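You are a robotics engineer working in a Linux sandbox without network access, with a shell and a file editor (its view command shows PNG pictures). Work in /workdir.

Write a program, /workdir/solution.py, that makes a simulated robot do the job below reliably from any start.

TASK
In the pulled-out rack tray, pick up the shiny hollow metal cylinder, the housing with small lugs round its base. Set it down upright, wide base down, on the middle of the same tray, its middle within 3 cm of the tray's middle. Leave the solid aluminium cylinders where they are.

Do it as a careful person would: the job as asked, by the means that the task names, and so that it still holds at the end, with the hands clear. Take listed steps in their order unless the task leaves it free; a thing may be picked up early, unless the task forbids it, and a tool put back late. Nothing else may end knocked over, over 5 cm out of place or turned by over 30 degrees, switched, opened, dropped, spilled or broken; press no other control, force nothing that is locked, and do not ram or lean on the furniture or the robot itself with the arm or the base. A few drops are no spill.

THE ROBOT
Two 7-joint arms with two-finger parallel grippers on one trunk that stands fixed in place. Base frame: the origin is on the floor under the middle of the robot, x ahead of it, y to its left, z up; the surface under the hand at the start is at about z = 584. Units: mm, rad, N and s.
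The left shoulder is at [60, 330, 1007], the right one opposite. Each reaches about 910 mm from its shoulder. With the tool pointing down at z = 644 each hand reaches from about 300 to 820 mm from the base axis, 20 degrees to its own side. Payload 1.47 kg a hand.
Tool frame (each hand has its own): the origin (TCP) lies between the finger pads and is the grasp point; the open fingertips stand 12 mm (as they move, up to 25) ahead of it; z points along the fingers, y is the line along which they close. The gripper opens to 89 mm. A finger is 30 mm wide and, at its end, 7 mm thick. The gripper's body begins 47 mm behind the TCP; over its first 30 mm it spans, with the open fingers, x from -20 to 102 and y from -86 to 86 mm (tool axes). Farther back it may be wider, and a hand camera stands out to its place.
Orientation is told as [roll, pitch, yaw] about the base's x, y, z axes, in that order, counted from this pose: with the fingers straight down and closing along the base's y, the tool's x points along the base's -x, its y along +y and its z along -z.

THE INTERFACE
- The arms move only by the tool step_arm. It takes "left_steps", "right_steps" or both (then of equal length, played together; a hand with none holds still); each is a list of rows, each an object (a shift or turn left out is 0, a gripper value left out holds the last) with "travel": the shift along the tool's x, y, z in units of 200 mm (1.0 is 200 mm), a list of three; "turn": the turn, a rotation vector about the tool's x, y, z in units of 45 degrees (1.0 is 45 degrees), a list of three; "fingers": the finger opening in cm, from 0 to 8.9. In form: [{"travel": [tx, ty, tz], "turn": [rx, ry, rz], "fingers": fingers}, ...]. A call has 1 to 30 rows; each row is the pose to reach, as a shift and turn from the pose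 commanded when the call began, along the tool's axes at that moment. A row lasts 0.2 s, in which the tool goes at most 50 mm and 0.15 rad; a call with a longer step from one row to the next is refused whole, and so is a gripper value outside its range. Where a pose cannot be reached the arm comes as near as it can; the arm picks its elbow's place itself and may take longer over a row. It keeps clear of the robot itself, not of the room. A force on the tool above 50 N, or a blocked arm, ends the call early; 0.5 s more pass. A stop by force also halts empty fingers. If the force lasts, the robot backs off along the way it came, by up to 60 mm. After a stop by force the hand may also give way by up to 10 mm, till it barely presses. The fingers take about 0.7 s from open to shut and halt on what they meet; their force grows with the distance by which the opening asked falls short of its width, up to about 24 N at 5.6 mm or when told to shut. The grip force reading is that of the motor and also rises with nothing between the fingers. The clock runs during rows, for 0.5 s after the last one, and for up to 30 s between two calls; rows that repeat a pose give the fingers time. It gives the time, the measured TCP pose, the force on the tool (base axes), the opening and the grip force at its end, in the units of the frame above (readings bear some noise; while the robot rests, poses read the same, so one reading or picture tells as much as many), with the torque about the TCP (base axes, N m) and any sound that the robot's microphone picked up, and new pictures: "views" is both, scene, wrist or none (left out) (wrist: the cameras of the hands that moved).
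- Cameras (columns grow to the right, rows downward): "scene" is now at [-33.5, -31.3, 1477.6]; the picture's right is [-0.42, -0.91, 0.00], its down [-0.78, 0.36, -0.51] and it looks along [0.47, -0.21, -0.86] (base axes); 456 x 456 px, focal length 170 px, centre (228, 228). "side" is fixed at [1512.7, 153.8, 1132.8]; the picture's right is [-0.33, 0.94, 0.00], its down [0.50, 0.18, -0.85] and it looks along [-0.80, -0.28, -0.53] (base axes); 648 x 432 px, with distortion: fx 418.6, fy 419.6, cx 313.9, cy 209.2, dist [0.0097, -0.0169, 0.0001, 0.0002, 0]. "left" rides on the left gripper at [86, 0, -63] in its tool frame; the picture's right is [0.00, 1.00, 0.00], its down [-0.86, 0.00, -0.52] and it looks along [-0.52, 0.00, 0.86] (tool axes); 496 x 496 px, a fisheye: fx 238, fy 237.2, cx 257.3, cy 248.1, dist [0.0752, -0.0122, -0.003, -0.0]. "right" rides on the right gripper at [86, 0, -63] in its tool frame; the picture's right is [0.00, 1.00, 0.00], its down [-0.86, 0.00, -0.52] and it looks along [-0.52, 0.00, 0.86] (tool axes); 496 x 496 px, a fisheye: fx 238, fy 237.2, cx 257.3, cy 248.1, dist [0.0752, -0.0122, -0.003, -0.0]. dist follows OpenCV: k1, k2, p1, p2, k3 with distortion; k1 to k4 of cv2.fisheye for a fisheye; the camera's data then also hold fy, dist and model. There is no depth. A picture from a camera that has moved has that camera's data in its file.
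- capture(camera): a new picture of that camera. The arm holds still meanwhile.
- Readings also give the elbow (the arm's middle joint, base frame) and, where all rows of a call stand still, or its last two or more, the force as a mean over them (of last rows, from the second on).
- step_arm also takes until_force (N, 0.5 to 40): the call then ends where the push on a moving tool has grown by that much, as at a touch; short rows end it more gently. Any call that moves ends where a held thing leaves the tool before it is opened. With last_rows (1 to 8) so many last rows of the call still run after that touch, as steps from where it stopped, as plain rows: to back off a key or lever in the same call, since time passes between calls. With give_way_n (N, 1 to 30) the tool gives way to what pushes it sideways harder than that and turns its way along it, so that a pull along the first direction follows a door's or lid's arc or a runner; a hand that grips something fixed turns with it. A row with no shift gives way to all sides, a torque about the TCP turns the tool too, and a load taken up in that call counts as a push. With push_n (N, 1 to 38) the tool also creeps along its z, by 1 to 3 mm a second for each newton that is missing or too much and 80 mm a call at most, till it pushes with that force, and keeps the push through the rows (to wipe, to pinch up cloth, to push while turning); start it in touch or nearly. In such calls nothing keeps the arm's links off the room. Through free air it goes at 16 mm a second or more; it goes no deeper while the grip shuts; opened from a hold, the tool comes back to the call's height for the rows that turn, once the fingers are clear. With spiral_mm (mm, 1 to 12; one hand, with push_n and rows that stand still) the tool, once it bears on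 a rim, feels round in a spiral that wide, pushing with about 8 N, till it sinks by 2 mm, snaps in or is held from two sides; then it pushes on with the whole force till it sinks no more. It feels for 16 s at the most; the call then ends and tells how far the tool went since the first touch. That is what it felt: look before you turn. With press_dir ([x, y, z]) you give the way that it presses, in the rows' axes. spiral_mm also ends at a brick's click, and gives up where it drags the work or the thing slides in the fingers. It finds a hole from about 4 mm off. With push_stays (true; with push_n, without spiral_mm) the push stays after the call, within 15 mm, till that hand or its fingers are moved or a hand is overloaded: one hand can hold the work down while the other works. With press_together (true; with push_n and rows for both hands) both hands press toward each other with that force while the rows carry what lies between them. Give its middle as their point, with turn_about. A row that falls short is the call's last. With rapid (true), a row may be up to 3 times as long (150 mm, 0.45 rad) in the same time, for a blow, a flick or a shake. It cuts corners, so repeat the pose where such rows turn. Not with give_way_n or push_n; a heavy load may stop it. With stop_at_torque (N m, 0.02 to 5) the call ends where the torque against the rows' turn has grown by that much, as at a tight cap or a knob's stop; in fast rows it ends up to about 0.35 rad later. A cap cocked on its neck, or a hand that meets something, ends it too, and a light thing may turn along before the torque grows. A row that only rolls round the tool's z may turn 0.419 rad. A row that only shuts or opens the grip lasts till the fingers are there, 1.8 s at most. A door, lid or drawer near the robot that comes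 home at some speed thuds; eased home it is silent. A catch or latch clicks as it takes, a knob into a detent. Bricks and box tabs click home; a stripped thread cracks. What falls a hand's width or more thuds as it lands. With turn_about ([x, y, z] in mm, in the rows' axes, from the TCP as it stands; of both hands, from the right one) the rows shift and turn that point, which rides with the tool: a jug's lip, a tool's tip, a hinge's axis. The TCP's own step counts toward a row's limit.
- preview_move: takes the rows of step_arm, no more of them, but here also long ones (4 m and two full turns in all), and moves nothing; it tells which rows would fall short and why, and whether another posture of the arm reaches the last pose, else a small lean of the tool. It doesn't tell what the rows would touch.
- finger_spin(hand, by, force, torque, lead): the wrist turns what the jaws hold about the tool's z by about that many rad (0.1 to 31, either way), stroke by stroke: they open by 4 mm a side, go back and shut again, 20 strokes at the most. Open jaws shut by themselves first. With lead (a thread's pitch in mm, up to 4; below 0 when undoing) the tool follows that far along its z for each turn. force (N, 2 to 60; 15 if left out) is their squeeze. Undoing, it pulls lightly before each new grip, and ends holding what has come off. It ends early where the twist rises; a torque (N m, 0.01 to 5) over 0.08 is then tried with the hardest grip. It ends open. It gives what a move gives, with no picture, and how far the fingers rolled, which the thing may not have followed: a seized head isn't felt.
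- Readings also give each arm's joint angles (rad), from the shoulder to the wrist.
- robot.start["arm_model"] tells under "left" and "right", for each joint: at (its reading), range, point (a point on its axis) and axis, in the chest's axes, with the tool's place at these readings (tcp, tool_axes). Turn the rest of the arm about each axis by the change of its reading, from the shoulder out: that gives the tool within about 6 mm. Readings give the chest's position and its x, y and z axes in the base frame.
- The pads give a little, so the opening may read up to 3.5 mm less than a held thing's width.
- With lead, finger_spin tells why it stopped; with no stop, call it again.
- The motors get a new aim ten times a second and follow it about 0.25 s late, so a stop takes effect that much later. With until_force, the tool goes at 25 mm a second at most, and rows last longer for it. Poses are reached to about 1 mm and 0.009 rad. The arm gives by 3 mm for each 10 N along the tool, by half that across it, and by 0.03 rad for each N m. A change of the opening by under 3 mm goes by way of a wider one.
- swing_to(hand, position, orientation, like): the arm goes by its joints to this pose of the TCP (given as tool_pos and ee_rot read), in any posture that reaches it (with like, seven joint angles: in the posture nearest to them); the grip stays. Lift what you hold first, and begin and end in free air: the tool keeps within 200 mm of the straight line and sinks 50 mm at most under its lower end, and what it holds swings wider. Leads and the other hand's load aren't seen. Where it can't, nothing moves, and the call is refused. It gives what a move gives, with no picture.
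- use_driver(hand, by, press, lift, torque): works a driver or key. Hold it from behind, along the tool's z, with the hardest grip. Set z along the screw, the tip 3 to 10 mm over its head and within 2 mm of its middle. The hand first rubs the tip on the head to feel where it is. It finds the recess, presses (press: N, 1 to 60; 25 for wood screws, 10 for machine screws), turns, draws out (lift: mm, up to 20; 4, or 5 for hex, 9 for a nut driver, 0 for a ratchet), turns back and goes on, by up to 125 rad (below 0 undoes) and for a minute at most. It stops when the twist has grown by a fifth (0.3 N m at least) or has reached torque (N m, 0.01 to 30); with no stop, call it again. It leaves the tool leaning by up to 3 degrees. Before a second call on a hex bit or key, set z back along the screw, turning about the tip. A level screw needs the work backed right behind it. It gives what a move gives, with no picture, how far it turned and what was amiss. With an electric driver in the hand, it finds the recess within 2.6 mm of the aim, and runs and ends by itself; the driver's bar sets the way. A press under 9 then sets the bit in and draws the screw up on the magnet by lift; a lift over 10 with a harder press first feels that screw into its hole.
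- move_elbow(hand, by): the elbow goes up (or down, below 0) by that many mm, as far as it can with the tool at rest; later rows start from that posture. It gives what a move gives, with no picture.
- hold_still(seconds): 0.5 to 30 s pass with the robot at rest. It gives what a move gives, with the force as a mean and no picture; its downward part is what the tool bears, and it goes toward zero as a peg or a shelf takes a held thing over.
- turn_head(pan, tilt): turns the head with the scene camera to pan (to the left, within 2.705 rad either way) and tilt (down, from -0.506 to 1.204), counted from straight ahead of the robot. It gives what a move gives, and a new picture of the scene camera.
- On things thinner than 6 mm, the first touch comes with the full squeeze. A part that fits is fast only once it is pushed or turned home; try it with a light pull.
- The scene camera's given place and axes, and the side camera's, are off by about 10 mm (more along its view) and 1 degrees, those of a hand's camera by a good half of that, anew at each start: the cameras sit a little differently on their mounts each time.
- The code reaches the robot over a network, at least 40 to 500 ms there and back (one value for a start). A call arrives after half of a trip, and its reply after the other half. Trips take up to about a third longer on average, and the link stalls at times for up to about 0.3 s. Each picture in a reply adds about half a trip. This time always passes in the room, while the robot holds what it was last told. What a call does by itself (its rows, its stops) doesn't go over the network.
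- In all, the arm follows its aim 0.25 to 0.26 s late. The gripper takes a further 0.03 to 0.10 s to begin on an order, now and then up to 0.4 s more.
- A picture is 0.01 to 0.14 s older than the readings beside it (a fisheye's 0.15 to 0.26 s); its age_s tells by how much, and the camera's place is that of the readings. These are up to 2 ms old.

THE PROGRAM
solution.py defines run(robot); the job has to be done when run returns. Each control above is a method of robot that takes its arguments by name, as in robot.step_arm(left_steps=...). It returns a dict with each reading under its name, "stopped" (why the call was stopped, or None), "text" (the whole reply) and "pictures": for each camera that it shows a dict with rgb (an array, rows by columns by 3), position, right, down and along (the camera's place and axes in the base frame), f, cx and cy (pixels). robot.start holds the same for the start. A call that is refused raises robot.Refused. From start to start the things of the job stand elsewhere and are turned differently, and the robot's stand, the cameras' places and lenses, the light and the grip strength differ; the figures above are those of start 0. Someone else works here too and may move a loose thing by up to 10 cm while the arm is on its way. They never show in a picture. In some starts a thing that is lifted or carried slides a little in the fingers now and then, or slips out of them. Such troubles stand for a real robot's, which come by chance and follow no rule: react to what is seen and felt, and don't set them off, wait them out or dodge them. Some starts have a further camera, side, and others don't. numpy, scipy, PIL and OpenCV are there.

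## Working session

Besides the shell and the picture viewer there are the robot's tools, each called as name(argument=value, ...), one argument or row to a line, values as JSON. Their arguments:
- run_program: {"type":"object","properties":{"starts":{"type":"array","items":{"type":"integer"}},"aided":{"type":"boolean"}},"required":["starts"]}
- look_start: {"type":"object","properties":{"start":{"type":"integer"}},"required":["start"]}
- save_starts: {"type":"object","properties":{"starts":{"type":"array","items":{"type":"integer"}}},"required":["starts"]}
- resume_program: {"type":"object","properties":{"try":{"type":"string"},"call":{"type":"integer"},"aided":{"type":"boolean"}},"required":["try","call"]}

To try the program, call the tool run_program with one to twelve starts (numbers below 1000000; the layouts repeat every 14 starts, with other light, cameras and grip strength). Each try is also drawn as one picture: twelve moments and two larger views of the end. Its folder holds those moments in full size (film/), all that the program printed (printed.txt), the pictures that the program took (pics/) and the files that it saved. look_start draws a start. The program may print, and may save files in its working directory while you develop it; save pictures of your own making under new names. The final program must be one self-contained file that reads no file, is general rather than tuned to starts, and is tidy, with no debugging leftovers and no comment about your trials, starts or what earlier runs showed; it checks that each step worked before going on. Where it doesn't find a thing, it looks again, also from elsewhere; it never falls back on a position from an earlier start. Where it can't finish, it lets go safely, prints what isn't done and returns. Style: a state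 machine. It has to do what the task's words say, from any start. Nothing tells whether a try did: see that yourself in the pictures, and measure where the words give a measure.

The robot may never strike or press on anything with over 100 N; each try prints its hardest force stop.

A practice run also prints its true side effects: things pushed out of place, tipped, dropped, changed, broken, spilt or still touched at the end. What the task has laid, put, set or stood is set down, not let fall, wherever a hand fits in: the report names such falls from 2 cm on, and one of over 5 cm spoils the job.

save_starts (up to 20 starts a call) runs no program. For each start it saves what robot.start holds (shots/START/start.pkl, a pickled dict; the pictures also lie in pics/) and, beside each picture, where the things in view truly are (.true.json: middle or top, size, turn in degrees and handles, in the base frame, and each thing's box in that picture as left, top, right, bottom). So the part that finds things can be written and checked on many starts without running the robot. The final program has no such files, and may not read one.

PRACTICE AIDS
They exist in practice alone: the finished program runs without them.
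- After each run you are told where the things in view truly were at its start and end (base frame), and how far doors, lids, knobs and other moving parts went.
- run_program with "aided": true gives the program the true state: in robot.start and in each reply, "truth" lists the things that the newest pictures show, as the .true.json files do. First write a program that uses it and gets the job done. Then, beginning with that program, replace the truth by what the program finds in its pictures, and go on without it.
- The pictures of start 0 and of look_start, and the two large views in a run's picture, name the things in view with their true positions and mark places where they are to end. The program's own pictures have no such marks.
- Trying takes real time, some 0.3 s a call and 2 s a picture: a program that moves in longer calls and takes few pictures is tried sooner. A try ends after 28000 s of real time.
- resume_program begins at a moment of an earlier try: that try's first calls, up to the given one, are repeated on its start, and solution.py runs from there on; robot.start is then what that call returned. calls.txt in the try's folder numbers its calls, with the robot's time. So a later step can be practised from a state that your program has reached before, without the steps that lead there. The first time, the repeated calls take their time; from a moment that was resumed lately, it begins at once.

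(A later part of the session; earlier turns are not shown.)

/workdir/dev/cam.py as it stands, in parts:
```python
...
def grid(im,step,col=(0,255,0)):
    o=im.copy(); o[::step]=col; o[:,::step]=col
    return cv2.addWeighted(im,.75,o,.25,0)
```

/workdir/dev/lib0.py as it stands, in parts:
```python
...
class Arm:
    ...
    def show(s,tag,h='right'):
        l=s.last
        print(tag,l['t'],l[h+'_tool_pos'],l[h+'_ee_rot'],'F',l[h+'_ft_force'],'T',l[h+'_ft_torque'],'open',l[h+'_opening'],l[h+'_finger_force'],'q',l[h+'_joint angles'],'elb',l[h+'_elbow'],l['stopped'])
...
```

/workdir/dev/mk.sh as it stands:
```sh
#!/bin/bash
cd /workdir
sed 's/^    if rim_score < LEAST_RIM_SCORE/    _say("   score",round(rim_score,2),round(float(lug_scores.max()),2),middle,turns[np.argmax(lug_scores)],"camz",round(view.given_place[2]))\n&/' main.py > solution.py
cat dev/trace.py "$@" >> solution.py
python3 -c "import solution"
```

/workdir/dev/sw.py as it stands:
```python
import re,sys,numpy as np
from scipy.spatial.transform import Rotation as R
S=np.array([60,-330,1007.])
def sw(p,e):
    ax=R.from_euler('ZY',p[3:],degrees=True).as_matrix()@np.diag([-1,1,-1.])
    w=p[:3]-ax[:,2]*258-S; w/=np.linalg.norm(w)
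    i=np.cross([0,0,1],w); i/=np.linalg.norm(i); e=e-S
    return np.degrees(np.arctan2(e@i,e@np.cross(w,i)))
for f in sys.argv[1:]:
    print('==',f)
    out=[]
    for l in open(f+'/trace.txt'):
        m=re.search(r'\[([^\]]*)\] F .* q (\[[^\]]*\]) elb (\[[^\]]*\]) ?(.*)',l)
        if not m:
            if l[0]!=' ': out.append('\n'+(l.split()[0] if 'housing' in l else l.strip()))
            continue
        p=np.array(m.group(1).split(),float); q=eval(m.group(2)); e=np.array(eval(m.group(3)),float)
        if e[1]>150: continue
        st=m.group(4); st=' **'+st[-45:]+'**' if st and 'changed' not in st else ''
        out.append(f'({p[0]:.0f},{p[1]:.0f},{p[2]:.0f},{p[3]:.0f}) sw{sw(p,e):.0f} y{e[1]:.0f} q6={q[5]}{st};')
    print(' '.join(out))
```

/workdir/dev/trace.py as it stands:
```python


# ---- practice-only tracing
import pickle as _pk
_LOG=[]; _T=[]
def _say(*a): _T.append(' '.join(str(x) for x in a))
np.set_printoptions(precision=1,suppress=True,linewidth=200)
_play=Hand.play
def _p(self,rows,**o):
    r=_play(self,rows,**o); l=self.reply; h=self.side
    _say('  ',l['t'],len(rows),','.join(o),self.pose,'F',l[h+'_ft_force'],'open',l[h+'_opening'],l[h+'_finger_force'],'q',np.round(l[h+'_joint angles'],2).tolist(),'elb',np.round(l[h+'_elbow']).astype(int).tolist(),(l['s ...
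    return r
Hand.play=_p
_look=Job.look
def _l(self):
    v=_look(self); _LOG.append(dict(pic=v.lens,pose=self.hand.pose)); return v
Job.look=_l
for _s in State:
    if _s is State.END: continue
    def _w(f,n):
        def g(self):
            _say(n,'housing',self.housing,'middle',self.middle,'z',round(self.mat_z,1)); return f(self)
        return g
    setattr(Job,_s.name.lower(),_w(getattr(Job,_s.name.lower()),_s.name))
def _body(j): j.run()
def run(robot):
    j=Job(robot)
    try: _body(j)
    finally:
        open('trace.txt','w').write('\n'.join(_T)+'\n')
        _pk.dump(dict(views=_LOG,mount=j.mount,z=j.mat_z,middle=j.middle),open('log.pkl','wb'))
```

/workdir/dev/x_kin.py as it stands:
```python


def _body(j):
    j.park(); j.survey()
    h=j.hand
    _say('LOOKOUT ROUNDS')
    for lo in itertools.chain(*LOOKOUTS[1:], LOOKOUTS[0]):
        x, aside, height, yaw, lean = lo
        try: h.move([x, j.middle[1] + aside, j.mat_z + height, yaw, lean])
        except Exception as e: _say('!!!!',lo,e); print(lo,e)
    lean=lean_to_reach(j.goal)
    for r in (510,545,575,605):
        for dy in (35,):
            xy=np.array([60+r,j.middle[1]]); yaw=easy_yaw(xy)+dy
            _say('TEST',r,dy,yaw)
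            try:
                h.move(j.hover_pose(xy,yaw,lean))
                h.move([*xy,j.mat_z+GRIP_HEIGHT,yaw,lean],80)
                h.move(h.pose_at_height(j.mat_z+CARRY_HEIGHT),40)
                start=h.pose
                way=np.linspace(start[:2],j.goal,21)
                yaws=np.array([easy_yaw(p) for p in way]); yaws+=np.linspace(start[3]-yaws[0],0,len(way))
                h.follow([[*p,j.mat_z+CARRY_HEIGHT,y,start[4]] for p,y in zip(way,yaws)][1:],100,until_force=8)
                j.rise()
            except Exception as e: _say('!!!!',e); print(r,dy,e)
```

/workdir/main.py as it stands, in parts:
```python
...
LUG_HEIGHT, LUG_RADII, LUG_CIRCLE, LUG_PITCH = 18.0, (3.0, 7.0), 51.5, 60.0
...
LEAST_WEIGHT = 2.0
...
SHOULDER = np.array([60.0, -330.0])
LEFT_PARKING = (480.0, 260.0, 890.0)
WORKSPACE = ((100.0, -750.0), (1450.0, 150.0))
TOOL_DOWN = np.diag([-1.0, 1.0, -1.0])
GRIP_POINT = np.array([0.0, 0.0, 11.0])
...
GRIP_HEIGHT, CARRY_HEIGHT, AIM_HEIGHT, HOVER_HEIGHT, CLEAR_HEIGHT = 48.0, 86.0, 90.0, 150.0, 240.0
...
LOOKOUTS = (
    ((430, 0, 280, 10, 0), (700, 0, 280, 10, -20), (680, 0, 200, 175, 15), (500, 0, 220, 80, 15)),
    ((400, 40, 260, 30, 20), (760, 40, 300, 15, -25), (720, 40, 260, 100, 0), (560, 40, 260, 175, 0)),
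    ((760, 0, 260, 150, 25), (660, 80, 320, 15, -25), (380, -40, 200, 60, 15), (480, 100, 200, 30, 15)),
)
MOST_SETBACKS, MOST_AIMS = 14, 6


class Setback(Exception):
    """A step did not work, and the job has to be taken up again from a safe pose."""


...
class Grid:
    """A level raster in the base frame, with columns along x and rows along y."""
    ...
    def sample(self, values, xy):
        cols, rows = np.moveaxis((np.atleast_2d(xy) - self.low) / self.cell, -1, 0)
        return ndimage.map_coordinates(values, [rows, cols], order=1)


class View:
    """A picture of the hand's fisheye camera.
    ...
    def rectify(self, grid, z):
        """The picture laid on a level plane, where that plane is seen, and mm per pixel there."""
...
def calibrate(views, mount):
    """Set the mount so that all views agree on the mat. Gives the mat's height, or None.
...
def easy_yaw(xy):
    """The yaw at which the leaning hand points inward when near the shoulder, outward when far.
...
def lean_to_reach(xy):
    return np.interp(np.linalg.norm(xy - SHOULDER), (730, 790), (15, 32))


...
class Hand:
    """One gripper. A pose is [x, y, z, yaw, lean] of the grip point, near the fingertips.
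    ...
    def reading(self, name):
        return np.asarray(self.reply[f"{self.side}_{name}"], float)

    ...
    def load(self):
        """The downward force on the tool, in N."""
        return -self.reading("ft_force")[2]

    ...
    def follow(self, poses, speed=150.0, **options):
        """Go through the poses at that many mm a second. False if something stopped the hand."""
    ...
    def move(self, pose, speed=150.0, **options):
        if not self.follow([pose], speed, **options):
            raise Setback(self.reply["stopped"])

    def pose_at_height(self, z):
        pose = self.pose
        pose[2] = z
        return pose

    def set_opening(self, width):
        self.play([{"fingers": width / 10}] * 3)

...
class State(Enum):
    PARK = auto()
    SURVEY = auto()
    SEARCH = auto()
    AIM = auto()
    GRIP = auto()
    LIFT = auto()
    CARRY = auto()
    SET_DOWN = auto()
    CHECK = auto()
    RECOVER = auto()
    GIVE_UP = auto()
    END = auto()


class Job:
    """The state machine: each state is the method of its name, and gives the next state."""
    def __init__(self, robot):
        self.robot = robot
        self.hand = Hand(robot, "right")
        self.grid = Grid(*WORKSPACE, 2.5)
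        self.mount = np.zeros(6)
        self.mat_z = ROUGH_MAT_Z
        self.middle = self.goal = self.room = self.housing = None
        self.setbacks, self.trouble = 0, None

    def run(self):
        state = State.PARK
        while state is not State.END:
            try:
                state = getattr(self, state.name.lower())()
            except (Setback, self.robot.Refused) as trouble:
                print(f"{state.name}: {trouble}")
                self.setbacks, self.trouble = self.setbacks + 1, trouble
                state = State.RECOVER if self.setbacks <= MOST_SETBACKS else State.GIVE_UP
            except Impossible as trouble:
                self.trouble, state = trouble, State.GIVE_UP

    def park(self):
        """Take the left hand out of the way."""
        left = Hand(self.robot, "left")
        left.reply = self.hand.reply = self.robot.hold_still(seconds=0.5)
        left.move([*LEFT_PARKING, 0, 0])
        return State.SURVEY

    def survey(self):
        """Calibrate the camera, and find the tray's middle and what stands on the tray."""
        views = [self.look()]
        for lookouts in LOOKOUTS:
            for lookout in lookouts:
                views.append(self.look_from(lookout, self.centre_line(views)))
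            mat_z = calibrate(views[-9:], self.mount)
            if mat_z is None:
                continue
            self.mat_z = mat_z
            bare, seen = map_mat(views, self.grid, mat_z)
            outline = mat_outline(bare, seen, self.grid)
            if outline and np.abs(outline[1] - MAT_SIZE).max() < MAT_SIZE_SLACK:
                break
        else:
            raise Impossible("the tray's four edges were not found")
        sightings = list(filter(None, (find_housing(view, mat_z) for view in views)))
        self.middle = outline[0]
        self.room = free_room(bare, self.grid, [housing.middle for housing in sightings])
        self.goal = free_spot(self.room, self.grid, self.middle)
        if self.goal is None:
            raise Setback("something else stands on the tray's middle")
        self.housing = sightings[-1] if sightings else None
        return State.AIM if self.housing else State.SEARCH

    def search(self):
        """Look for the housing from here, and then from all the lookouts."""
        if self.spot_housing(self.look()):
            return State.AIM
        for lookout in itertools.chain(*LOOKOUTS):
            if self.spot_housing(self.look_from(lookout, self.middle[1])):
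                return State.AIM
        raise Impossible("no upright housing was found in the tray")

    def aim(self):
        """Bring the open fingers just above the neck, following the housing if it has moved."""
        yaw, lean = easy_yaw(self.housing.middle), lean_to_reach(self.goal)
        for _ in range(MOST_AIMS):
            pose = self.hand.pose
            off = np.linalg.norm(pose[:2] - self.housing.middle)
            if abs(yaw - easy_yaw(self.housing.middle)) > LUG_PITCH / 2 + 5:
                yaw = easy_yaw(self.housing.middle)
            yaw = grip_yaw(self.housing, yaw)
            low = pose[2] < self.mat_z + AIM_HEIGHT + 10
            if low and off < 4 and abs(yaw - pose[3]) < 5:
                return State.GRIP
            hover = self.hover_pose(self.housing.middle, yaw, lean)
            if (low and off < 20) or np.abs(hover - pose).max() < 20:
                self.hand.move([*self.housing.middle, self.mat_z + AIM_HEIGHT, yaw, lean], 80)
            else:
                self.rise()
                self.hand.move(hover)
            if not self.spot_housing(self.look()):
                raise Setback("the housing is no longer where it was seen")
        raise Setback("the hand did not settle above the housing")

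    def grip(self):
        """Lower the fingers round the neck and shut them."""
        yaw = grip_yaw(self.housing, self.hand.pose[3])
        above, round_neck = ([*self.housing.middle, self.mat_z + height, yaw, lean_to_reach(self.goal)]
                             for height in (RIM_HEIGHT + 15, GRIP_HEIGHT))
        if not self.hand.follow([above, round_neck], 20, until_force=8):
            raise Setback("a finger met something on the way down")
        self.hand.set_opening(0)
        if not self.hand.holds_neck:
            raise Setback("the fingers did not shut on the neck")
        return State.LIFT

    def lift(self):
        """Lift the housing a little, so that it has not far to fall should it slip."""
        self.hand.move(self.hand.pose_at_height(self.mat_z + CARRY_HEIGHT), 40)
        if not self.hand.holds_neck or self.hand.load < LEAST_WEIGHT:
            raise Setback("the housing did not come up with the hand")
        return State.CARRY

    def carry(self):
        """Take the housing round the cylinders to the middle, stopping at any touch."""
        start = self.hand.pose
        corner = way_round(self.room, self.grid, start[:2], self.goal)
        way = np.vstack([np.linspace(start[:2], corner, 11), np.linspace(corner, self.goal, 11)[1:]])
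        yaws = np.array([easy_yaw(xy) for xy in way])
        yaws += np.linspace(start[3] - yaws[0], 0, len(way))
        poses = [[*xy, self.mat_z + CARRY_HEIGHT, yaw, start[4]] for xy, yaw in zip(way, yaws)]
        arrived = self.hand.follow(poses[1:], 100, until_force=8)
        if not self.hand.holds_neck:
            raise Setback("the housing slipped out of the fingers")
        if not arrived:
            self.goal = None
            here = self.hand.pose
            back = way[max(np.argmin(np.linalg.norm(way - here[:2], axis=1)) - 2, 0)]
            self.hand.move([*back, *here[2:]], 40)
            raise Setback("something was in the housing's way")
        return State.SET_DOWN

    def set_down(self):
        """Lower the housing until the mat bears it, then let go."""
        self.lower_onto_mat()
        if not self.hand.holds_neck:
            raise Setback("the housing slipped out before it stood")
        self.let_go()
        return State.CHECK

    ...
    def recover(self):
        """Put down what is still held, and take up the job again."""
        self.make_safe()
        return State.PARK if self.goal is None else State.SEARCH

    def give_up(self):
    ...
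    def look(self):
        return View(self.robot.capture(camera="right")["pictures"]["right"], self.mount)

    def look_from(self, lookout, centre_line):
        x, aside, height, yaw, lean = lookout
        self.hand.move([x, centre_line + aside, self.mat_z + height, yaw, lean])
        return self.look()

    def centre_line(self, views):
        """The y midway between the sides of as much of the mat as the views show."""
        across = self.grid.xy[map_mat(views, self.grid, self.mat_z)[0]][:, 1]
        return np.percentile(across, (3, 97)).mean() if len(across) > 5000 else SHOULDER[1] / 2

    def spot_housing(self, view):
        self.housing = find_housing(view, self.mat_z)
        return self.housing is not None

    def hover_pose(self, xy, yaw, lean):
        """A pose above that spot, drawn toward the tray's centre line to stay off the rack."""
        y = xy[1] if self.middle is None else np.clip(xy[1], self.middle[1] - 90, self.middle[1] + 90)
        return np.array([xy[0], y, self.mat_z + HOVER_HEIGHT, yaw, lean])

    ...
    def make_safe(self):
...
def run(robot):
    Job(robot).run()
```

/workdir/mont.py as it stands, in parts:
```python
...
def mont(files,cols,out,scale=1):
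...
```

```bash
cd /workdir; cp main.py dev/main_v1.py; python3 - <<'EOF'
s=open('main.py').read()
def rep(a,b):
    global s
    assert s.count(a)==1,(s.count(a),a)
    s=s.replace(a,b)
rep('''LEFT_PARKING = (480.0, 260.0, 890.0)
''','''LEFT_PARKING = (480.0, 260.0, 890.0)
ELBOW_IN_POSTURE, LEAST_ELBOW_INSET = (-1.3, -0.8, 1.3, 2.45, 0.85, 1.15, 2.4), 130.0
''')
rep('''MOST_SETBACKS, MOST_AIMS = 14, 6
''','''
# How often things are tried, and the turns of the hand tried when a finger finds no room.
MOST_SLIPS, MOST_SETBACKS, MOST_AIMS = 30, 8, 6
SPARE_TURNS = (0.0, LUG_PITCH, -LUG_PITCH)
''')
rep('''class Setback(Exception):
    """A step did not work, and the job has to be taken up again from a safe pose."""
''','''class Slip(Exception):
    """The housing has left the fingers, and has to be found and picked up again."""


class Setback(Exception):
    """A step did not work, and the job has to be taken up again from its beginning."""
''')
rep('''    def set_opening(self, width):''','''    def take_posture(self, joint_angles):
        """Keep the hand's pose, with the arm as near as it gets to those joint angles."""
        self.reply = self.robot.swing_to(hand=self.side, position=self.reading("tool_pos").tolist(),
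                                         orientation=self.reading("ee_rot").tolist(),
                                         like=list(joint_angles))

    def set_opening(self, width):''')
rep('''    PARK = auto()
''','''    PARK = auto()
    TUCK = auto()
''')
rep('''        self.middle = self.goal = self.room = self.housing = None
        self.setbacks, self.trouble = 0, None
''','''        self.first_view = self.middle = self.goal = self.room = self.housing = self.trouble = None
        self.slips = self.setbacks = self.blocked_grips = 0
''')
rep('''            except (Setback, self.robot.Refused) as trouble:
                print(f"{state.name}: {trouble}")
                self.setbacks, self.trouble = self.setbacks + 1, trouble
''','''            except Slip as trouble:
                self.slips, self.trouble = self.slips + 1, trouble
                state = State.RECOVER if self.slips <= MOST_SLIPS else State.GIVE_UP
            except (Setback, self.robot.Refused) as trouble:
                self.setbacks, self.trouble = self.setbacks + 1, trouble
''')
rep('''        left.move([*LEFT_PARKING, 0, 0])
        return State.SURVEY
''','''        left.move([*LEFT_PARKING, 0, 0])
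        return State.TUCK

    def tuck(self):
        """Bring the right hand over the tray, and swing its elbow inward, away from the rack."""
        self.first_view = self.look()
        self.go_to_lookout(LOOKOUTS[0][0], self.centre_line([self.first_view]))
        self.hand.take_posture(ELBOW_IN_POSTURE)
        if self.hand.reading("elbow")[1] < SHOULDER[1] + LEAST_ELBOW_INSET:
            raise Setback("the elbow did not swing away from the rack")
        return State.SURVEY
''')
rep('''        views = [self.look()]
        for lookouts in LOOKOUTS:
            for lookout in lookouts:
                views.append(self.look_from(lookout, self.centre_line(views)))
''','''        views = [self.first_view]
        for lookouts in LOOKOUTS:
            for lookout in lookouts:
                self.go_to_lookout(lookout, self.centre_line(views))
                views.append(self.look())
''')
rep('''            if self.spot_housing(self.look_from(lookout, self.middle[1])):
''','''            self.go_to_lookout(lookout, self.middle[1])
            if self.spot_housing(self.look()):
''')
rep('''    def look_from(self, lookout, centre_line):
        x, aside, height, yaw, lean = lookout
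        self.hand.move([x, centre_line + aside, self.mat_z + height, yaw, lean])
        return self.look()
''','''    def go_to_lookout(self, lookout, centre_line):
        x, aside, height, yaw, lean = lookout
        self.hand.move([x, centre_line + aside, self.mat_z + height, yaw, lean])
''')
rep('''        """The y midway between the sides of as much of the mat as the views show."""
''','''        """The y of the tray's middle; until that is known, of as much mat as the views show."""
        if self.middle is not None:
            return self.middle[1]
''')
rep('''        yaw, lean = easy_yaw(self.housing.middle), lean_to_reach(self.goal)
        for _ in range(MOST_AIMS):
            pose = self.hand.pose
            off = np.linalg.norm(pose[:2] - self.housing.middle)
            if abs(yaw - easy_yaw(self.housing.middle)) > LUG_PITCH / 2 + 5:
                yaw = easy_yaw(self.housing.middle)
''','''        yaw, lean = self.wanted_yaw(), lean_to_reach(self.goal)
        for _ in range(MOST_AIMS):
            pose = self.hand.pose
            off = np.linalg.norm(pose[:2] - self.housing.middle)
            if abs(yaw - self.wanted_yaw()) > LUG_PITCH / 2 + 5:
                yaw = self.wanted_yaw()
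''')
rep('''            raise Setback("a finger met something on the way down")
''','''            self.blocked_grips += 1
            raise Setback("a finger met something on the way down")
''')
rep('''        self.hand.move(self.hand.pose_at_height(self.mat_z + CARRY_HEIGHT), 40)
        if not self.hand.holds_neck or self.hand.load < LEAST_WEIGHT:
            raise Setback("the housing did not come up with the hand")
''','''        lifted = self.hand.follow([self.hand.pose_at_height(self.mat_z + CARRY_HEIGHT)], 40)
        if not self.hand.holds_neck:
            raise Slip("the housing slipped out as it was lifted")
        if not lifted or self.hand.load < LEAST_WEIGHT:
            raise Setback("the housing did not come up with the hand")
''')
rep('''            raise Setback("the housing slipped out of the fingers")
        if not arrived:
            self.goal = None
''','''            raise Slip("the housing slipped out as it was carried")
        if not arrived:
''')
rep('''raise Setback("the housing slipped out before it stood")''','''raise Slip("the housing slipped out before it stood")''')
rep('''        self.make_safe()
        return State.PARK if self.goal is None else State.SEARCH
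''','''        trouble = self.trouble
        print(f"Trying again, because {trouble}.")
        self.make_safe()
        return State.SEARCH if isinstance(trouble, Slip) else State.PARK
''')
rep('''    def hover_pose(self, xy, yaw, lean):''','''    def wanted_yaw(self):
        turn = SPARE_TURNS[self.blocked_grips % len(SPARE_TURNS)]
        return np.clip(easy_yaw(self.housing.middle) + turn, 10, 190)

    def hover_pose(self, xy, yaw, lean):''')
s=s.replace('''        trouble = self.trouble
        print(f"Trying again, because {trouble}.")
        self.make_safe()
        return State.SEARCH if isinstance(trouble, Slip) else State.PARK''','''        print(f"Trying again, because {self.trouble}.")
        self.make_safe()
        return State.SEARCH if isinstance(self.trouble, Slip) else State.PARK''')
open('main.py','w').write(s)
EOF
sed -i 's/j.park(); j.survey()/j.park(); j.tuck(); j.survey()/' dev/x_kin.py
sed -i 's/for dy in (35,):/for dy in (35,-35):/' dev/x_kin.py
cat >> dev/trace.py <<'EOF'
_tp=Hand.take_posture
def _t2(self,q):
    _tp(self,q); l=self.reply; h=self.side
    _say('  ',l['t'],0,'swing',self.pose,'F',l[h+'_ft_force'],'open',l[h+'_opening'],l[h+'_finger_force'],'q',np.round(l[h+'_joint angles'],2).tolist(),'elb',np.round(l[h+'_elbow']).astype(int).tolist(),(l['stopped'] or '')[:70])
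Hand.take_posture=_t2
EOF
dev/mk.sh dev/x_kin.py
```

```text
(no output)
```

run_program(
  starts=[5,11,1],
)

```text
start 5: the program ran to its end; ended at 196 s after 67 calls; force stops 0; side effects: none; picture: runs/007_start5/film.png
truly, at the start (base frame, mm): machined housing middle [333.0, -270.0, 612.0], turned 99.0 degrees; upper middle rack tray top [750.0, -298.0, 584.0], turned 180.0 degrees; 89 x 160 mm aluminium billet middle [554.0, -640.0, 841.0], turned -160.0 degrees; plywood offcut middle [459.0, -668.0, 977.0], turned 180.0 degrees; 120 x 57 mm aluminium disc middle [750.0, -148.0, 612.0], turned -175.0 degrees
truly, at the end (base frame, mm): machined housing middle [333.0, -270.0, 612.0], turned 99.0 degrees; upper middle rack tray top [750.0, -298.0, 584.0], turned 180.0 degrees; upper middle rack drawer middle [750.0, -306.0, 576.0], slid to 527.0 (shut 0.0, open 527.0); 120 x 57 mm aluminium disc middle [750.0, -148.0, 612.0], turned -175.0 degrees; upper middle drawer runner middle [750.0, -604.0, 563.0], slid to 263.5 (shut 0.0, open 266.0); 90 x 90 mm aluminium billet middle [1031.0, -101.0, 629.0], turned -140.0 degrees; 89 x 160 mm aluminium billet middle [554.0, -640.0, 841.0], turned -160.0 degrees; 114 x 57 mm aluminium disc middle [1110.0, -407.0, 612.0], turned -70.0 degrees
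truly, parts that move: upper middle rack drawer slides from 0 (shut) to 527 (open) mm: 527 at the start, 527 to 527 on the way, 527 at the end; upper middle drawer runner slides from 0 (shut) to 266 (open) mm: 263.5 at the start, 263.5 to 263.5 on the way, 263.5 at the end

start 11: the program ran to its end; ended at 222 s after 67 calls; force stops 0; side effects: none; picture: runs/007_start11/film.png
truly, at the start (base frame, mm): machined housing middle [424.0, -112.0, 612.0], turned -79.0 degrees; upper middle rack tray top [800.0, -248.0, 584.0], turned -180.0 degrees; 120 x 57 mm aluminium disc middle [658.0, -54.0, 612.0], turned -175.0 degrees; 89 x 160 mm aluminium billet middle [604.0, -590.0, 841.0], turned -160.0 degrees; plywood offcut middle [509.0, -618.0, 977.0], turned -180.0 degrees
truly, at the end (base frame, mm): machined housing middle [424.0, -112.0, 612.0], turned -79.0 degrees; upper middle rack tray top [800.0, -248.0, 584.0], turned -180.0 degrees; upper middle rack drawer middle [800.0, -256.0, 576.0], slid to 527.0 (shut 0.0, open 527.0); 120 x 57 mm aluminium disc middle [658.0, -54.0, 612.0], turned -175.0 degrees; 114 x 57 mm aluminium disc middle [1018.0, -313.0, 612.0], turned -70.0 degrees; upper middle drawer runner middle [800.0, -554.0, 563.0], slid to 263.5 (shut 0.0, open 266.0); 90 x 90 mm aluminium billet middle [1081.0, -51.0, 629.0], turned -140.0 degrees; 89 x 160 mm aluminium billet middle [604.0, -590.0, 841.0], turned -160.0 degrees
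truly, parts that move: upper middle rack drawer slides from 0 (shut) to 527 (open) mm: 527 at the start, 527 to 527 on the way, 527 at the end; upper middle drawer runner slides from 0 (shut) to 266 (open) mm: 263.5 at the start, 263.5 to 263.5 on the way, 263.5 at the end

start 1: the program ran to its end; ended at 183 s after 67 calls; force stops 0; side effects: none; picture: runs/007_start1/film.png
truly, at the start (base frame, mm): machined housing middle [457.0, -229.0, 612.0], turned 24.0 degrees; upper middle rack tray top [700.0, -348.0, 584.0], turned 180.0 degrees; 89 x 160 mm aluminium billet middle [504.0, -690.0, 841.0], turned -160.0 degrees; plywood offcut middle [409.0, -718.0, 977.0], turned 180.0 degrees; 120 x 57 mm aluminium disc middle [639.0, -154.0, 612.0], turned -175.0 degrees; upper middle rack drawer middle [700.0, -356.0, 576.0], slid to 527.0 (shut 0.0, open 527.0)
truly, at the end (base frame, mm): machined housing middle [457.0, -229.0, 612.0], turned 24.0 degrees; upper middle rack tray top [700.0, -348.0, 584.0], turned 180.0 degrees; upper middle rack drawer middle [700.0, -356.0, 576.0], slid to 527.0 (shut 0.0, open 527.0); 120 x 57 mm aluminium disc middle [639.0, -154.0, 612.0], turned -175.0 degrees; 114 x 57 mm aluminium disc middle [999.0, -413.0, 612.0], turned -70.0 degrees; upper middle drawer runner middle [700.0, -654.0, 563.0], slid to 263.5 (shut 0.0, open 266.0); 90 x 90 mm aluminium billet middle [981.0, -151.0, 629.0], turned -140.0 degrees; 89 x 160 mm aluminium billet middle [504.0, -690.0, 841.0], turned -160.0 degrees
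truly, parts that move: upper middle rack drawer slides from 0 (shut) to 527 (open) mm: 527 at the start, 527 to 527 on the way, 527 at the end; upper middle drawer runner slides from 0 (shut) to 266 (open) mm: 263.5 at the start, 263.5 to 263.5 on the way, 263.5 at the end
```

```bash
cd /workdir; python3 dev/sw.py runs/007_start5 runs/007_start11 | cut -c1-700;  python3 dev/sw.py runs/007_start1 | head -6; grep swing runs/007_*/trace.txt; grep -c stopped runs/007_*/trace.txt
```

```text
== runs/007_start5

PARK 
TUCK (430,-293,864,10) sw15 y-258 q6=0.84; (430,-293,864,10) sw45 y-124 q6=1.12; 
SURVEY (430,-293,864,10) sw45 y-129 q6=1.11; (700,-297,863,10) sw49 y-162 q6=0.89; (689,-296,822,96) sw43 y-208 q6=1.21; (681,-297,784,175) sw30 y-211 q6=0.56; (501,-295,805,80) sw49 y-112 q6=0.96; 
LOOKOUT ROUNDS (399,-255,844,30) sw56 y-89 q6=1.44; (761,-254,885,15) sw60 y-154 q6=1.01; (720,-255,845,100) sw57 y-190 q6=1.41; (560,-254,844,175) sw36 y-168 q6=1.02; (760,-294,845,150) sw58 y-150 q6=0.78; (660,-216,904,15) sw58 y-106 q6=0.97; (380,-335,788,60) sw55 y-89 q6=1.04; (479,-194,784,30) sw60 y-76 q6=1.36; (430,-295,864,10) sw57 y-83 q6=1.29; (701,-294,866,10) sw61 y-132 q6=1.05; (690,-295,824,96) sw57 y-180 q6=1.33; (681,-295,784,175) sw47 y-159 q6=0.75; (499,-294,804,80) sw62 y-74 q6=1.13; 
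TEST 510 35 126.78572443126035 (570,-295,735,127) sw56 y-92 q6=0.72; (570,-295,633,127) sw58 y-93 q6=0.59; (570,-295,670,127) sw57 y-93 q6=0.64; (744,-294,671,178) sw57 y-178 q6=0.76; (744,-294,735,178) sw56 y-172 q6=0.85; 
TEST 510 -35 56.78572443126035 (571,-293,735,57) sw70 y-89 q6=1.28; (570,-295,632,57) sw72 y-93 q6=1.13; (570,-295,671,57) sw72 y-91 q6=1.18; (745,-296,671,178) sw62 y-172 q6=0.81; (745,-295,735,178) sw61 y-166 q6=0.89; 
TEST 545 35 157.34650207190208 (605,-295,734,157) sw56 y-107 q6=0.72; (604,-295,632,158) sw59 y-103 q6=0.61; (606,-294,671,158) sw59 y-101 q6=0.65; (744,-296,672,178) sw64 y-166 q6=0.83; (745,-296,734,178) sw61 y-167 q6=0.92; 
TEST 545 -35 87.3465020719021 (605,-295,735,87) sw74 y-85 q6=1.15; (605,-295,632,88) sw75 y-87 q6=1.02; (605,-295,670,88) sw75 y-87 q6=1.07; (745,-295,671,178) sw66 y-161 q6=0.87; (745,-295,734,178) sw65 y-160 q6=0.95; 
TEST 575 35 183.57249629835806 (635,-294,734,183) sw58 y-116 q6=0.83; (636,-295,632,184) sw61 y-117 q6=0.74; (636,-295,671,184) sw59 y-119 q6=0.76; (745,-293,671,178) sw67 y-161 q6=0.88; (745,-294,734,178) sw66 y-158 q6=0.96; 
TEST 575 -35 113.57249629835806 (634,-296,734,114) sw74 y-86 q6=1.05; (635,-295,633,114) sw77 y-93 q6=0.92; (635,-294,670,114) sw75 y-89 q6=0.96; (744,-295,672,178) sw70 y-158 q6=0.9; (744,-295,735,178) sw66 y-155 q6=0.98; 
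TEST 605 35 209.82266607546353 (665,-295,734,210) sw58 y-142 q6=0.97; (666,-294,632,210) sw60 y-148 q6=0.88; (665,-295,671,210) sw60 y-140 q6=0.92; (745,-294,670,178) sw69 y-161 q6=0.91; (745,-294,735,178) sw67 y-154 q6=0.99; 
TEST 605 -35 139.82266607546353 (665,-295,735,140) sw72 y-97 q6=0.96; (664,-294,632,140) sw74 y-105 q6=0.84; (665,-295,671,140) sw73 y-99 q6=0.88; (745,-294,671,178) sw70 y-160 q6=0.92; (745,-293,734,178) sw69 y-153 q6=0.98;
== runs/007_start11

PARK 
TUCK (430,-245,863,10) sw22 y-226 q6=0.88; (430,-245,863,10) sw48 y-119 q6=1.14; 
SURVEY (430,-245,864,10) sw47 y-119 q6=1.14; (700,-249,864,10) sw51 y-144 q6=0.91; (690,-250,821,96) sw45 y-186 q6=1.22; (681,-251,785,175) sw33 y-186 q6=0.6; (500,-251,803,80) sw51 y-96 q6=1.02; 
LOOKOUT ROUNDS (398,-205,844,30) sw57 y-82 q6=1.48; (759,-207,887,15) sw63 y-135 q6=1.02; (721,-203,844,100) sw59 y-176 q6=1.44; (560,-204,844,175) sw40 y-146 q6=1.07; (760,-245,845,150) sw63 y-132 q6=0.85; (660,-166,906,15) sw61 y-95 q6=1.0; (381,-283,786,60) sw58 y-79 q6=1.1; (479,-145,786,30) sw61 y-67 q6=1.42; (428,-244,865,10) sw60 y-83 q6=1.32; (701,-246,864,10) sw64 y-117 q6=1.07; (690,-246,823,96) sw58 y-160 q6=1.34; (680,-244,784,175) sw51 y-133 q6=0.8; (500,-246,806,80) sw66 y-63 q6=1.2; 
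TEST 510 35 137.4644120515543 (570,-246,734,137) sw59 y-77 q6=0.68; (569,-244,634,137) sw61 y-71 q6=0.55; (570,-244,670,137) sw61 y-71 q6=0.6; (794,-243,670,182) sw68 y-184 q6=0.84; (794,-244,735,182) sw65 y-178 q6=0.92; 
TEST 510 -35 67.4644120515543 (570,-246,734,67) sw74 y-69 q6=1.3; (571,-244,634,67) sw76 y-76 q6=1.18; (570,-245,671,67) sw75 y-70 q6=1.22; (796,-244,670,182) sw72 y-181 q6=0.87; (796,-244,734,182) sw70 y-171 q6=0.95; 
TEST 545 35 167.35348914527685 (603,-245,736,167) sw61 y-81 q6=0.74; (606,-246,632,168) sw66 y-74 q6=0.65; (606,-246,671,168) sw64 y-77 q6=0.7; (795,-244,673,182) sw77 y-179 q6=0.92; (794,-245,734,182) sw73 y-170 q6=1.0; 
TEST 545 -35 97.35348914527685 (607,-244,734,98) sw79 y-63 q6=1.19; (604,-246,634,98) sw81 y-68 q6=1.05; (603,-245,670,98) sw79 y-67 q6=1.09; (794,-246,671,181) sw80 y-177 q6=0.94; (796,-247,737,181) sw76 y-166 q6=1.02; 
TEST 575 35 193.06697073166865 (634,-245,735,193) sw66 y-87 q6=0.94; (636,-243,632,193) sw69 y-88 q6=0.84; (636,-242,670,193) sw68 y-86 q6=0.88; (794,-247,672,182) sw80 y-172 q6=0.96; (794,-246,735,182) sw78 y-166 q6=1.04; 
TEST 575 -35 123.06697073166865 (634,-244,736,123) sw82 y-64 q6=1.08; (636,-244,631,123) sw84 y-71 q6=0.96; (636,-245,671,123) sw83 y-68 q6=1.0; (794,-245,672,181) sw82 y-174 q6=0.99; (794,-246,736,181) sw80 y-162 q6=1.06; 
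TEST 605 35 218.0084931574469 (665,-244,735,218) sw69 y-104 q6=1.14; (666,-245,633,218) sw71 y-112 q6=1.03; (666,-245,670,218) sw70 y-108 q6=1.07; (796,-243,672,182) sw82 y-178 q6=1.0; (795,-244,735,182) sw81 y-170 q6=1.08; 
TEST 605 -35 148.0084931574469 (665,-244,735,148) sw80 y-74 q6=1.0; (664,-248,633,148) sw82 y-81 q6=0.88; (665,-247,670,148) sw81 y-75 q6=0.92; (794,-242,671,182) sw83 y-172 q6=0.99; (794,-243,736,182) sw80 y-166 q6=1.07;
== runs/007_start1

PARK 
TUCK (430,-338,864,10) sw15 y-256 q6=0.84; (430,-338,864,10) sw42 y-138 q6=1.08; 
SURVEY (429,-339,864,10) sw41 y-140 q6=1.08; (702,-337,863,10) sw46 y-185 q6=0.88; (690,-336,822,96) sw40 y-229 q6=1.18; (679,-336,784,175) sw26 y-237 q6=0.54; (500,-343,804,80) sw46 y-127 q6=0.89; 
LOOKOUT ROUNDS (401,-304,845,30) sw54 y-98 q6=1.37; (760,-306,885,15) sw58 y-172 q6=1.0; (720,-304,845,100) sw53 y-208 q6=1.36; (560,-306,845,175) sw32 y-193 q6=0.98; (761,-344,844,150) sw54 y-173 q6=0.74; (659,-266,906,15) sw54 y-124 q6=0.95; (379,-385,785,60) sw52 y-98 q6=0.95; (480,-243,784,30) sw59 y-83 q6=1.31; (429,-346,863,10) sw55 y-95 q6=1.25; (702,-346,866,10) sw58 y-158 q6=1.04; (689,-346,824,96) sw54 y-203 q6=1.3; (680,-345,785,175) sw42 y-190 q6=0.72; (500,-346,804,80) sw62 y-84 q6=1.06; 
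runs/007_start1/trace.txt:   8.6 0 swing [ 429.9 -338.   863.7   10.1    0. ] F [0.3, -0.7, 0.8] open 88.6 0.0 q [-1.38, -0.73, 1.28, 2.48, 0.81, 1.08, 2.32] elb [72, -138, 1235] 
runs/007_start11/trace.txt:   7.9 0 swing [ 430.  -244.6  862.8    9.7    0. ] F [0.4, -0.1, -0.2] open 88.9 0.0 q [-1.21, -0.82, 1.33, 2.44, 0.89, 1.14, 2.52] elb [36, -119, 1216] 
runs/007_start5/trace.txt:   8.6 0 swing [ 429.5 -292.6  864.2   10.2    0. ] F [0.1, 0.2, 0.0] open 88.8 0.1 q [-1.28, -0.78, 1.3, 2.47, 0.85, 1.12, 2.41] elb [54, -124, 1224] 
runs/007_start1/trace.txt:0
runs/007_start11/trace.txt:0
runs/007_start5/trace.txt:0
```

```bash
cd /workdir; cat > dev/x_spots.py <<'EOF'


def _place(j, spot):
    j.park(); j.tuck(); st=j.survey()
    j.goal=np.array(spot(j),float); _say('PLACE AT',j.goal); print('place at',j.goal)
    for _ in range(60):
        try: st=getattr(j,st.name.lower())()
        except Slip as e: j.trouble=e; st=State.RECOVER
        except Setback as e:
            print('   placing:',e); j.make_safe()
            if np.linalg.norm(j.hand.pose[:2]-j.goal)<130: return
            st=State.SEARCH
        if st is State.CHECK: return
def _disc(j):
    xs=np.arange(j.middle[0]-380,j.middle[0]+200); y=j.middle[1]+182
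    r=j.grid.sample(j.room,np.c_[xs,np.full(len(xs),y)])
    return (xs[np.argmax(r<25)]-42,y)
def _body(j):
    spots=[lambda j:j.middle+(-430,40),lambda j:j.middle+(-428,184),lambda j:(330,j.middle[1]-138),
           lambda j:(500,j.middle[1]-138),lambda j:(580,j.middle[1]-138),_disc]
    for sp in spots:
        _place(Job(j.robot),sp)
        _say('FRESH JOB')
        Job(j.robot).run()
EOF
dev/mk.sh dev/x_spots.py
```

```text
(no output)
```

run_program(
  starts=[0,11],
)

```text
start 0: the program ran to its end; ended at 801 s after 336 calls; force stops 0; side effects: none; picture: runs/008_start0/film.png
truly, at the start (base frame, mm): machined housing middle [312.0, -247.0, 612.0], turned 148.0 degrees; upper middle rack tray top [700.0, -298.0, 584.0], turned 180.0 degrees; 89 x 160 mm aluminium billet middle [504.0, -640.0, 841.0], turned -160.0 degrees; 120 x 57 mm aluminium disc middle [646.0, -104.0, 612.0], turned -175.0 degrees; plywood offcut middle [409.0, -668.0, 977.0], turned 180.0 degrees; upper middle rack drawer middle [700.0, -306.0, 576.0], slid to 527.0 (shut 0.0, open 527.0)
truly, at the end (base frame, mm): machined housing middle [700.0, -299.0, 612.0], turned -92.0 degrees; upper middle rack tray top [700.0, -298.0, 584.0], turned 180.0 degrees; upper middle rack drawer middle [700.0, -306.0, 576.0], slid to 527.0 (shut 0.0, open 527.0); 120 x 57 mm aluminium disc middle [646.0, -104.0, 612.0], turned -175.0 degrees; 114 x 57 mm aluminium disc middle [1006.0, -363.0, 612.0], turned -70.0 degrees; 89 x 160 mm aluminium billet middle [504.0, -640.0, 841.0], turned -160.0 degrees; 90 x 90 mm aluminium billet middle [981.0, -101.0, 629.0], turned -140.0 degrees; upper middle drawer runner middle [700.0, -604.0, 563.0], slid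 to 263.5 (shut 0.0, open 266.0); plywood offcut middle [409.0, -668.0, 977.0], turned 180.0 degrees
truly, parts that move: upper middle rack drawer slides from 0 (shut) to 527 (open) mm: 527 at the start, 526.9 to 527 on the way, 527 at the end; upper middle drawer runner slides from 0 (shut) to 266 (open) mm: 263.5 at the start, 263.5 to 263.5 on the way, 263.5 at the end; top rack drawer slides from 0 (shut) to 527 (open) mm: 0 at the start, 0 to 0 on the way, 0 at the end
place at [ 267.1 -257.1]
Done: the housing stands upright, 2 mm from the tray's middle.
place at [ 269.  -112.7]
Done: the housing stands upright, 1 mm from the tray's middle.
place at [ 330.  -435.4]
Done: the housing stands upright, 1 mm from the tray's middle.
place at [ 500.  -435.4]
Done: the housing stands upright, 2 mm from the tray's middle.
place at [ 580.  -434.7]
Done: the housing stands upright, 1 mm from the tray's middle.
place at [ 518.8 -115. ]
Done: the housing stands upright, 3 mm from the tray's middle.

start 11: the program ran to its end; ended at 1105 s after 464 calls; force stops 0; side effects: none; picture: runs/008_start11/film.png
truly, at the start (base frame, mm): machined housing middle [424.0, -112.0, 612.0], turned -79.0 degrees; upper middle rack tray top [800.0, -248.0, 584.0], turned -180.0 degrees; 120 x 57 mm aluminium disc middle [658.0, -54.0, 612.0], turned -175.0 degrees; 89 x 160 mm aluminium billet middle [604.0, -590.0, 841.0], turned -160.0 degrees; plywood offcut middle [509.0, -618.0, 977.0], turned -180.0 degrees
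truly, at the end (base frame, mm): machined housing middle [531.0, -63.0, 612.0], turned -7.0 degrees; upper middle rack tray top [800.0, -248.0, 584.0], turned -180.0 degrees; 120 x 57 mm aluminium disc middle [658.0, -54.0, 612.0], turned -175.0 degrees; upper middle rack drawer middle [800.0, -256.0, 576.0], slid to 527.0 (shut 0.0, open 527.0)
truly, parts that move: upper middle rack drawer slides from 0 (shut) to 527 (open) mm: 527 at the start, 527 to 527 on the way, 527 at the end; upper middle drawer runner slides from 0 (shut) to 266 (open) mm: 263.5 at the start, 263.5 to 263.5 on the way, 263.5 at the end
place at [ 365.3 -205.5]
Done: the housing stands upright, 1 mm from the tray's middle.
place at [368.8 -62.5]
Done: the housing stands upright, 1 mm from the tray's middle.
place at [ 330.  -383.7]
Done: the housing stands upright, 2 mm from the tray's middle.
place at [ 500.  -384.7]
Done: the housing stands upright, 3 mm from the tray's middle.
place at [ 580.  -383.8]
Done: the housing stands upright, 2 mm from the tray's middle.
place at [530.8 -63.5]
Trying again, because the housing is no longer where it was seen.
Trying again, because the housing is no longer where it was seen.
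Trying again, because the housing is no longer where it was seen.
Trying again, because the housing is no longer where it was seen.
Trying again, because the housing is no longer where it was seen.
Trying again, because the housing is no longer where it was seen.
Trying again, because the housing is no longer where it was seen.
Trying again, because the housing is no longer where it was seen.
Not done: the housing is not set on the tray's middle, because the housing is no longer where it was seen.
```

```bash
cd /workdir; tail -32 runs/008_start11/trace.txt | sed 's/F \[[^]]*\] open [0-9.]* [0-9.]* //' | cut -c1-170; ls runs/008_start11/pics | tail -4; cat mont.py | head -30; python3 - <<'EOF'
import re,glob,numpy as np
for f in ('runs/008_start0','runs/008_start11'):
    st=None;out={}
    for l in open(f+'/trace.txt'):
        if l[0]!=' ': st=l.split()[0]
        m=re.match(r'\s+score (\S+) (\S+) \[(.*)\] (\S+) camz (\d+)',l)
        if m and st in('AIM','CHECK'):
            out.setdefault((st,round(int(m.group(5))/20)*20),[]).append((float(m.group(1)),float(m.group(2))))
    for k,v in out.items():
        v=np.array(v); print(f,k,len(v),'rim',np.sort(v[:,0])[[0,1,2,len(v)//2,-1]] if len(v)>2 else v,'lug',np.sort(v[:,1])[[0,1,2,len(v)//2,-1]] if len(v)>2 else '')
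EOF
```

```text
   1056.1 16  [ 689.8 -245.3  823.9   95.9   -1.9] q [-2.39, -0.96, 2.16, 1.38, 0.84, 1.24, 1.16] elb [276, -183, 1148] 
   1059.8 15  [ 680.5 -244.7  787.   175.2   15.3] q [-2.32, -0.76, 2.38, 1.8, 0.75, 0.6, -0.23] elb [240, -185, 1195] 
   1064.2 17  [ 499.6 -244.4  805.4   79.8   14.8] q [-1.6, -0.9, 1.77, 2.15, 0.77, 1.04, 1.48] elb [122, -94, 1182] 
   score 0.18 0.42 [529.9 -62.9] 53.0 camz 834
   score 0.4 0.39 [528.9 -63.5] 53.5 camz 940
   score 0.21 0.07 [838.9  52.6] 17.0 camz 905
   score 0.16 0.11 [741.2 -31.4] 45.5 camz 880
   score 0.78 0.48 [529.7 -63.6] 53.5 camz 898
AIM housing Housing(middle=array([529.7, -63.6]), lug_turn=np.float64(53.5)) middle [ 796.4 -246.5] z 585.4
   1069.6 13  [ 529.5 -156.2  735.7  143.4   18.4] q [-1.66, -0.8, 2.17, 2.22, 0.82, 0.45, 0.59] elb [125, -106, 1191] 
   score 0.19 0.43 [530.  -62.9] 53.0 camz 832
RECOVER housing None middle [ 796.4 -246.5] z 585.4
PARK housing None middle [ 796.4 -246.5] z 585.4
   1073.8 4  [479.8 259.7 889.7   0.    0. ] q [-0.31, -0.07, 0.47, 2.31, 0.04, 0.89, -3.01] elb [93, 316, 1303] 
TUCK housing None middle [ 796.4 -246.5] z 585.4
   1079.4 23  [ 431.1 -245.6  867.    10.     0.3] q [-1.26, -0.93, 1.33, 2.41, 0.96, 1.25, 2.46] elb [42, -96, 1194] 
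   1080.4 0 swing [ 430.8 -245.4  866.9   10.1    0.3] q [-1.25, -0.91, 1.33, 2.42, 0.95, 1.24, 2.46] elb [37, -101, 1195] 
SURVEY housing None middle [ 796.4 -246.5] z 585.4
   1081.9 4  [ 430.  -246.4  865.6   10.     0.3] q [-1.25, -0.91, 1.33, 2.42, 0.95, 1.23, 2.46] elb [37, -101, 1195] 
   1085.3 12  [ 701.3 -246.5  867.1   10.1  -20.4] q [-2.05, -0.97, 1.86, 1.73, 1.24, 0.97, 2.4] elb [219, -131, 1160] 
   1089.5 16  [ 688.4 -247.1  823.8   95.5   -1.7] q [-2.34, -1.02, 2.06, 1.39, 0.94, 1.28, 1.13] elb [276, -172, 1139] 
   1093.2 15  [ 680.4 -246.3  785.8  175.2   14.7] q [-2.22, -0.84, 2.25, 1.78, 0.91, 0.69, -0.32] elb [240, -165, 1176] 
   1097.6 17  [ 499.6 -247.   804.9   79.9   14.9] q [-1.57, -1.0, 1.72, 2.15, 0.86, 1.1, 1.42] elb [114, -81, 1158] 
   score 0.2 0.44 [529.7 -62.9] 53.0 camz 832
   score 0.38 0.39 [529.1 -63.3] 53.0 camz 939
   score 0.19 0.07 [841.   52.4] 11.0 camz 905
   score 0.18 0.06 [609.6  51.8] 19.0 camz 878
   score 0.79 0.5 [529.3 -63. ] 53.5 camz 898
AIM housing Housing(middle=array([529.3, -63. ]), lug_turn=np.float64(53.5)) middle [ 795.9 -245. ] z 585.2
   1103.0 13  [ 530.3 -154.   735.8  143.3   17.9] q [-1.59, -0.91, 2.08, 2.18, 0.99, 0.56, 0.49] elb [108, -85, 1169] 
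   score 0.22 0.43 [529.9 -63.1] 53.0 camz 832
GIVE_UP housing None middle [ 795.9 -245. ] z 585.2
515_right.json
515_right.png
517_right.json
517_right.png
import cv2, numpy as np, sys
def mont(files,cols,out,scale=1):
    ims=[cv2.imread(f) if isinstance(f,str) else f for f in files]
    ims=[cv2.resize(i,None,fx=scale,fy=scale,interpolation=cv2.INTER_AREA if scale<1 else cv2.INTER_CUBIC) for i in ims]
    h=max(i.shape[0] for i in ims); w=max(i.shape[1] for i in ims)
    rows=(len(ims)+cols-1)//cols
    M=np.zeros((rows*h,cols*w,3),np.uint8)
    for k,i in enumerate(ims):
        M[k//cols*h:k//cols*h+i.shape[0],k%cols*w:k%cols*w+i.shape[1]]=i
    cv2.imwrite(out,M)
if __name__=='__main__':
    mont([f'shots/{s}/pics/000_side.png' for s in range(14)],4,'viz/side.png',0.75)
    mont([f'shots/{s}/pics/000_scene.png' for s in range(14)],4,'viz/scene.png',1)
    mont([f'shots/{s}/pics/000_right.png' for s in range(14)],4,'viz/right.png',1)
    mont([f'shots/{s}/pics/000_left.png' for s in range(14)],4,'viz/left.png',1)
runs/008_start0 ('AIM', 820) 12 rim [0.55 0.56 0.57 0.58 0.78] lug [0.26 0.35 0.53 0.59 0.7 ]
runs/008_start0 ('AIM', 760) 12 rim [0.53 0.54 0.58 0.65 0.72] lug [0.38 0.39 0.39 0.41 0.46]
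runs/008_start0 ('CHECK', 920) 6 rim [0.54 0.57 0.57 0.57 0.62] lug [0.66 0.66 0.66 0.66 0.68]
runs/008_start11 ('AIM', 820) 6 rim [0.53 0.61 0.61 0.61 0.73] lug [0.43 0.56 0.59 0.59 0.59]
runs/008_start11 ('AIM', 760) 7 rim [0.56 0.6  0.65 0.66 0.66] lug [0.34 0.4  0.41 0.42 0.45]
runs/008_start11 ('AIM', 780) 4 rim [0.56 0.56 0.57 0.57 0.65] lug [0.3  0.31 0.33 0.33 0.35]
runs/008_start11 ('CHECK', 920) 5 rim [0.49 0.51 0.52 0.52 0.53] lug [0.67 0.67 0.68 0.68 0.69]
runs/008_start11 ('AIM', 840) 14 rim [0.14 0.15 0.18 0.2  0.67] lug [0.1  0.17 0.3  0.43 0.66]
```

```bash
cd /workdir; python3 - <<'EOF'
import pickle,numpy as np,cv2
from main import *
from mont import mont
L=pickle.load(open('runs/008_start11/log.pkl','rb'))
vs=L['views']; mount=np.zeros(6)
V=[View(v['pic'],mount) for v in vs[-6:]]
z=calibrate(V[:5],mount); print(z,mount)
ims=[V[-1].rgb[...,::-1].astype(np.uint8)]
for v in (V[-1],V[-2],V[1]):
    g=Grid((530-80,-63-80),(530+80,-63+80),0.32)
    im,seen,_=v.rectify(g,z+56); im=np.clip(im,0,255).astype(np.uint8)[...,::-1].copy(); im[~seen]=im[~seen]//2+np.array([0,0,60],np.uint8)
    ims.append(im)
mont(ims,2,'viz/a.png')
EOF
```

```text
585.1676768856036 [ 2.60932910e+00  4.82099841e+00  6.78563810e+00 -9.90253402e-03
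  2.81694605e-03  3.98871706e-03]
```

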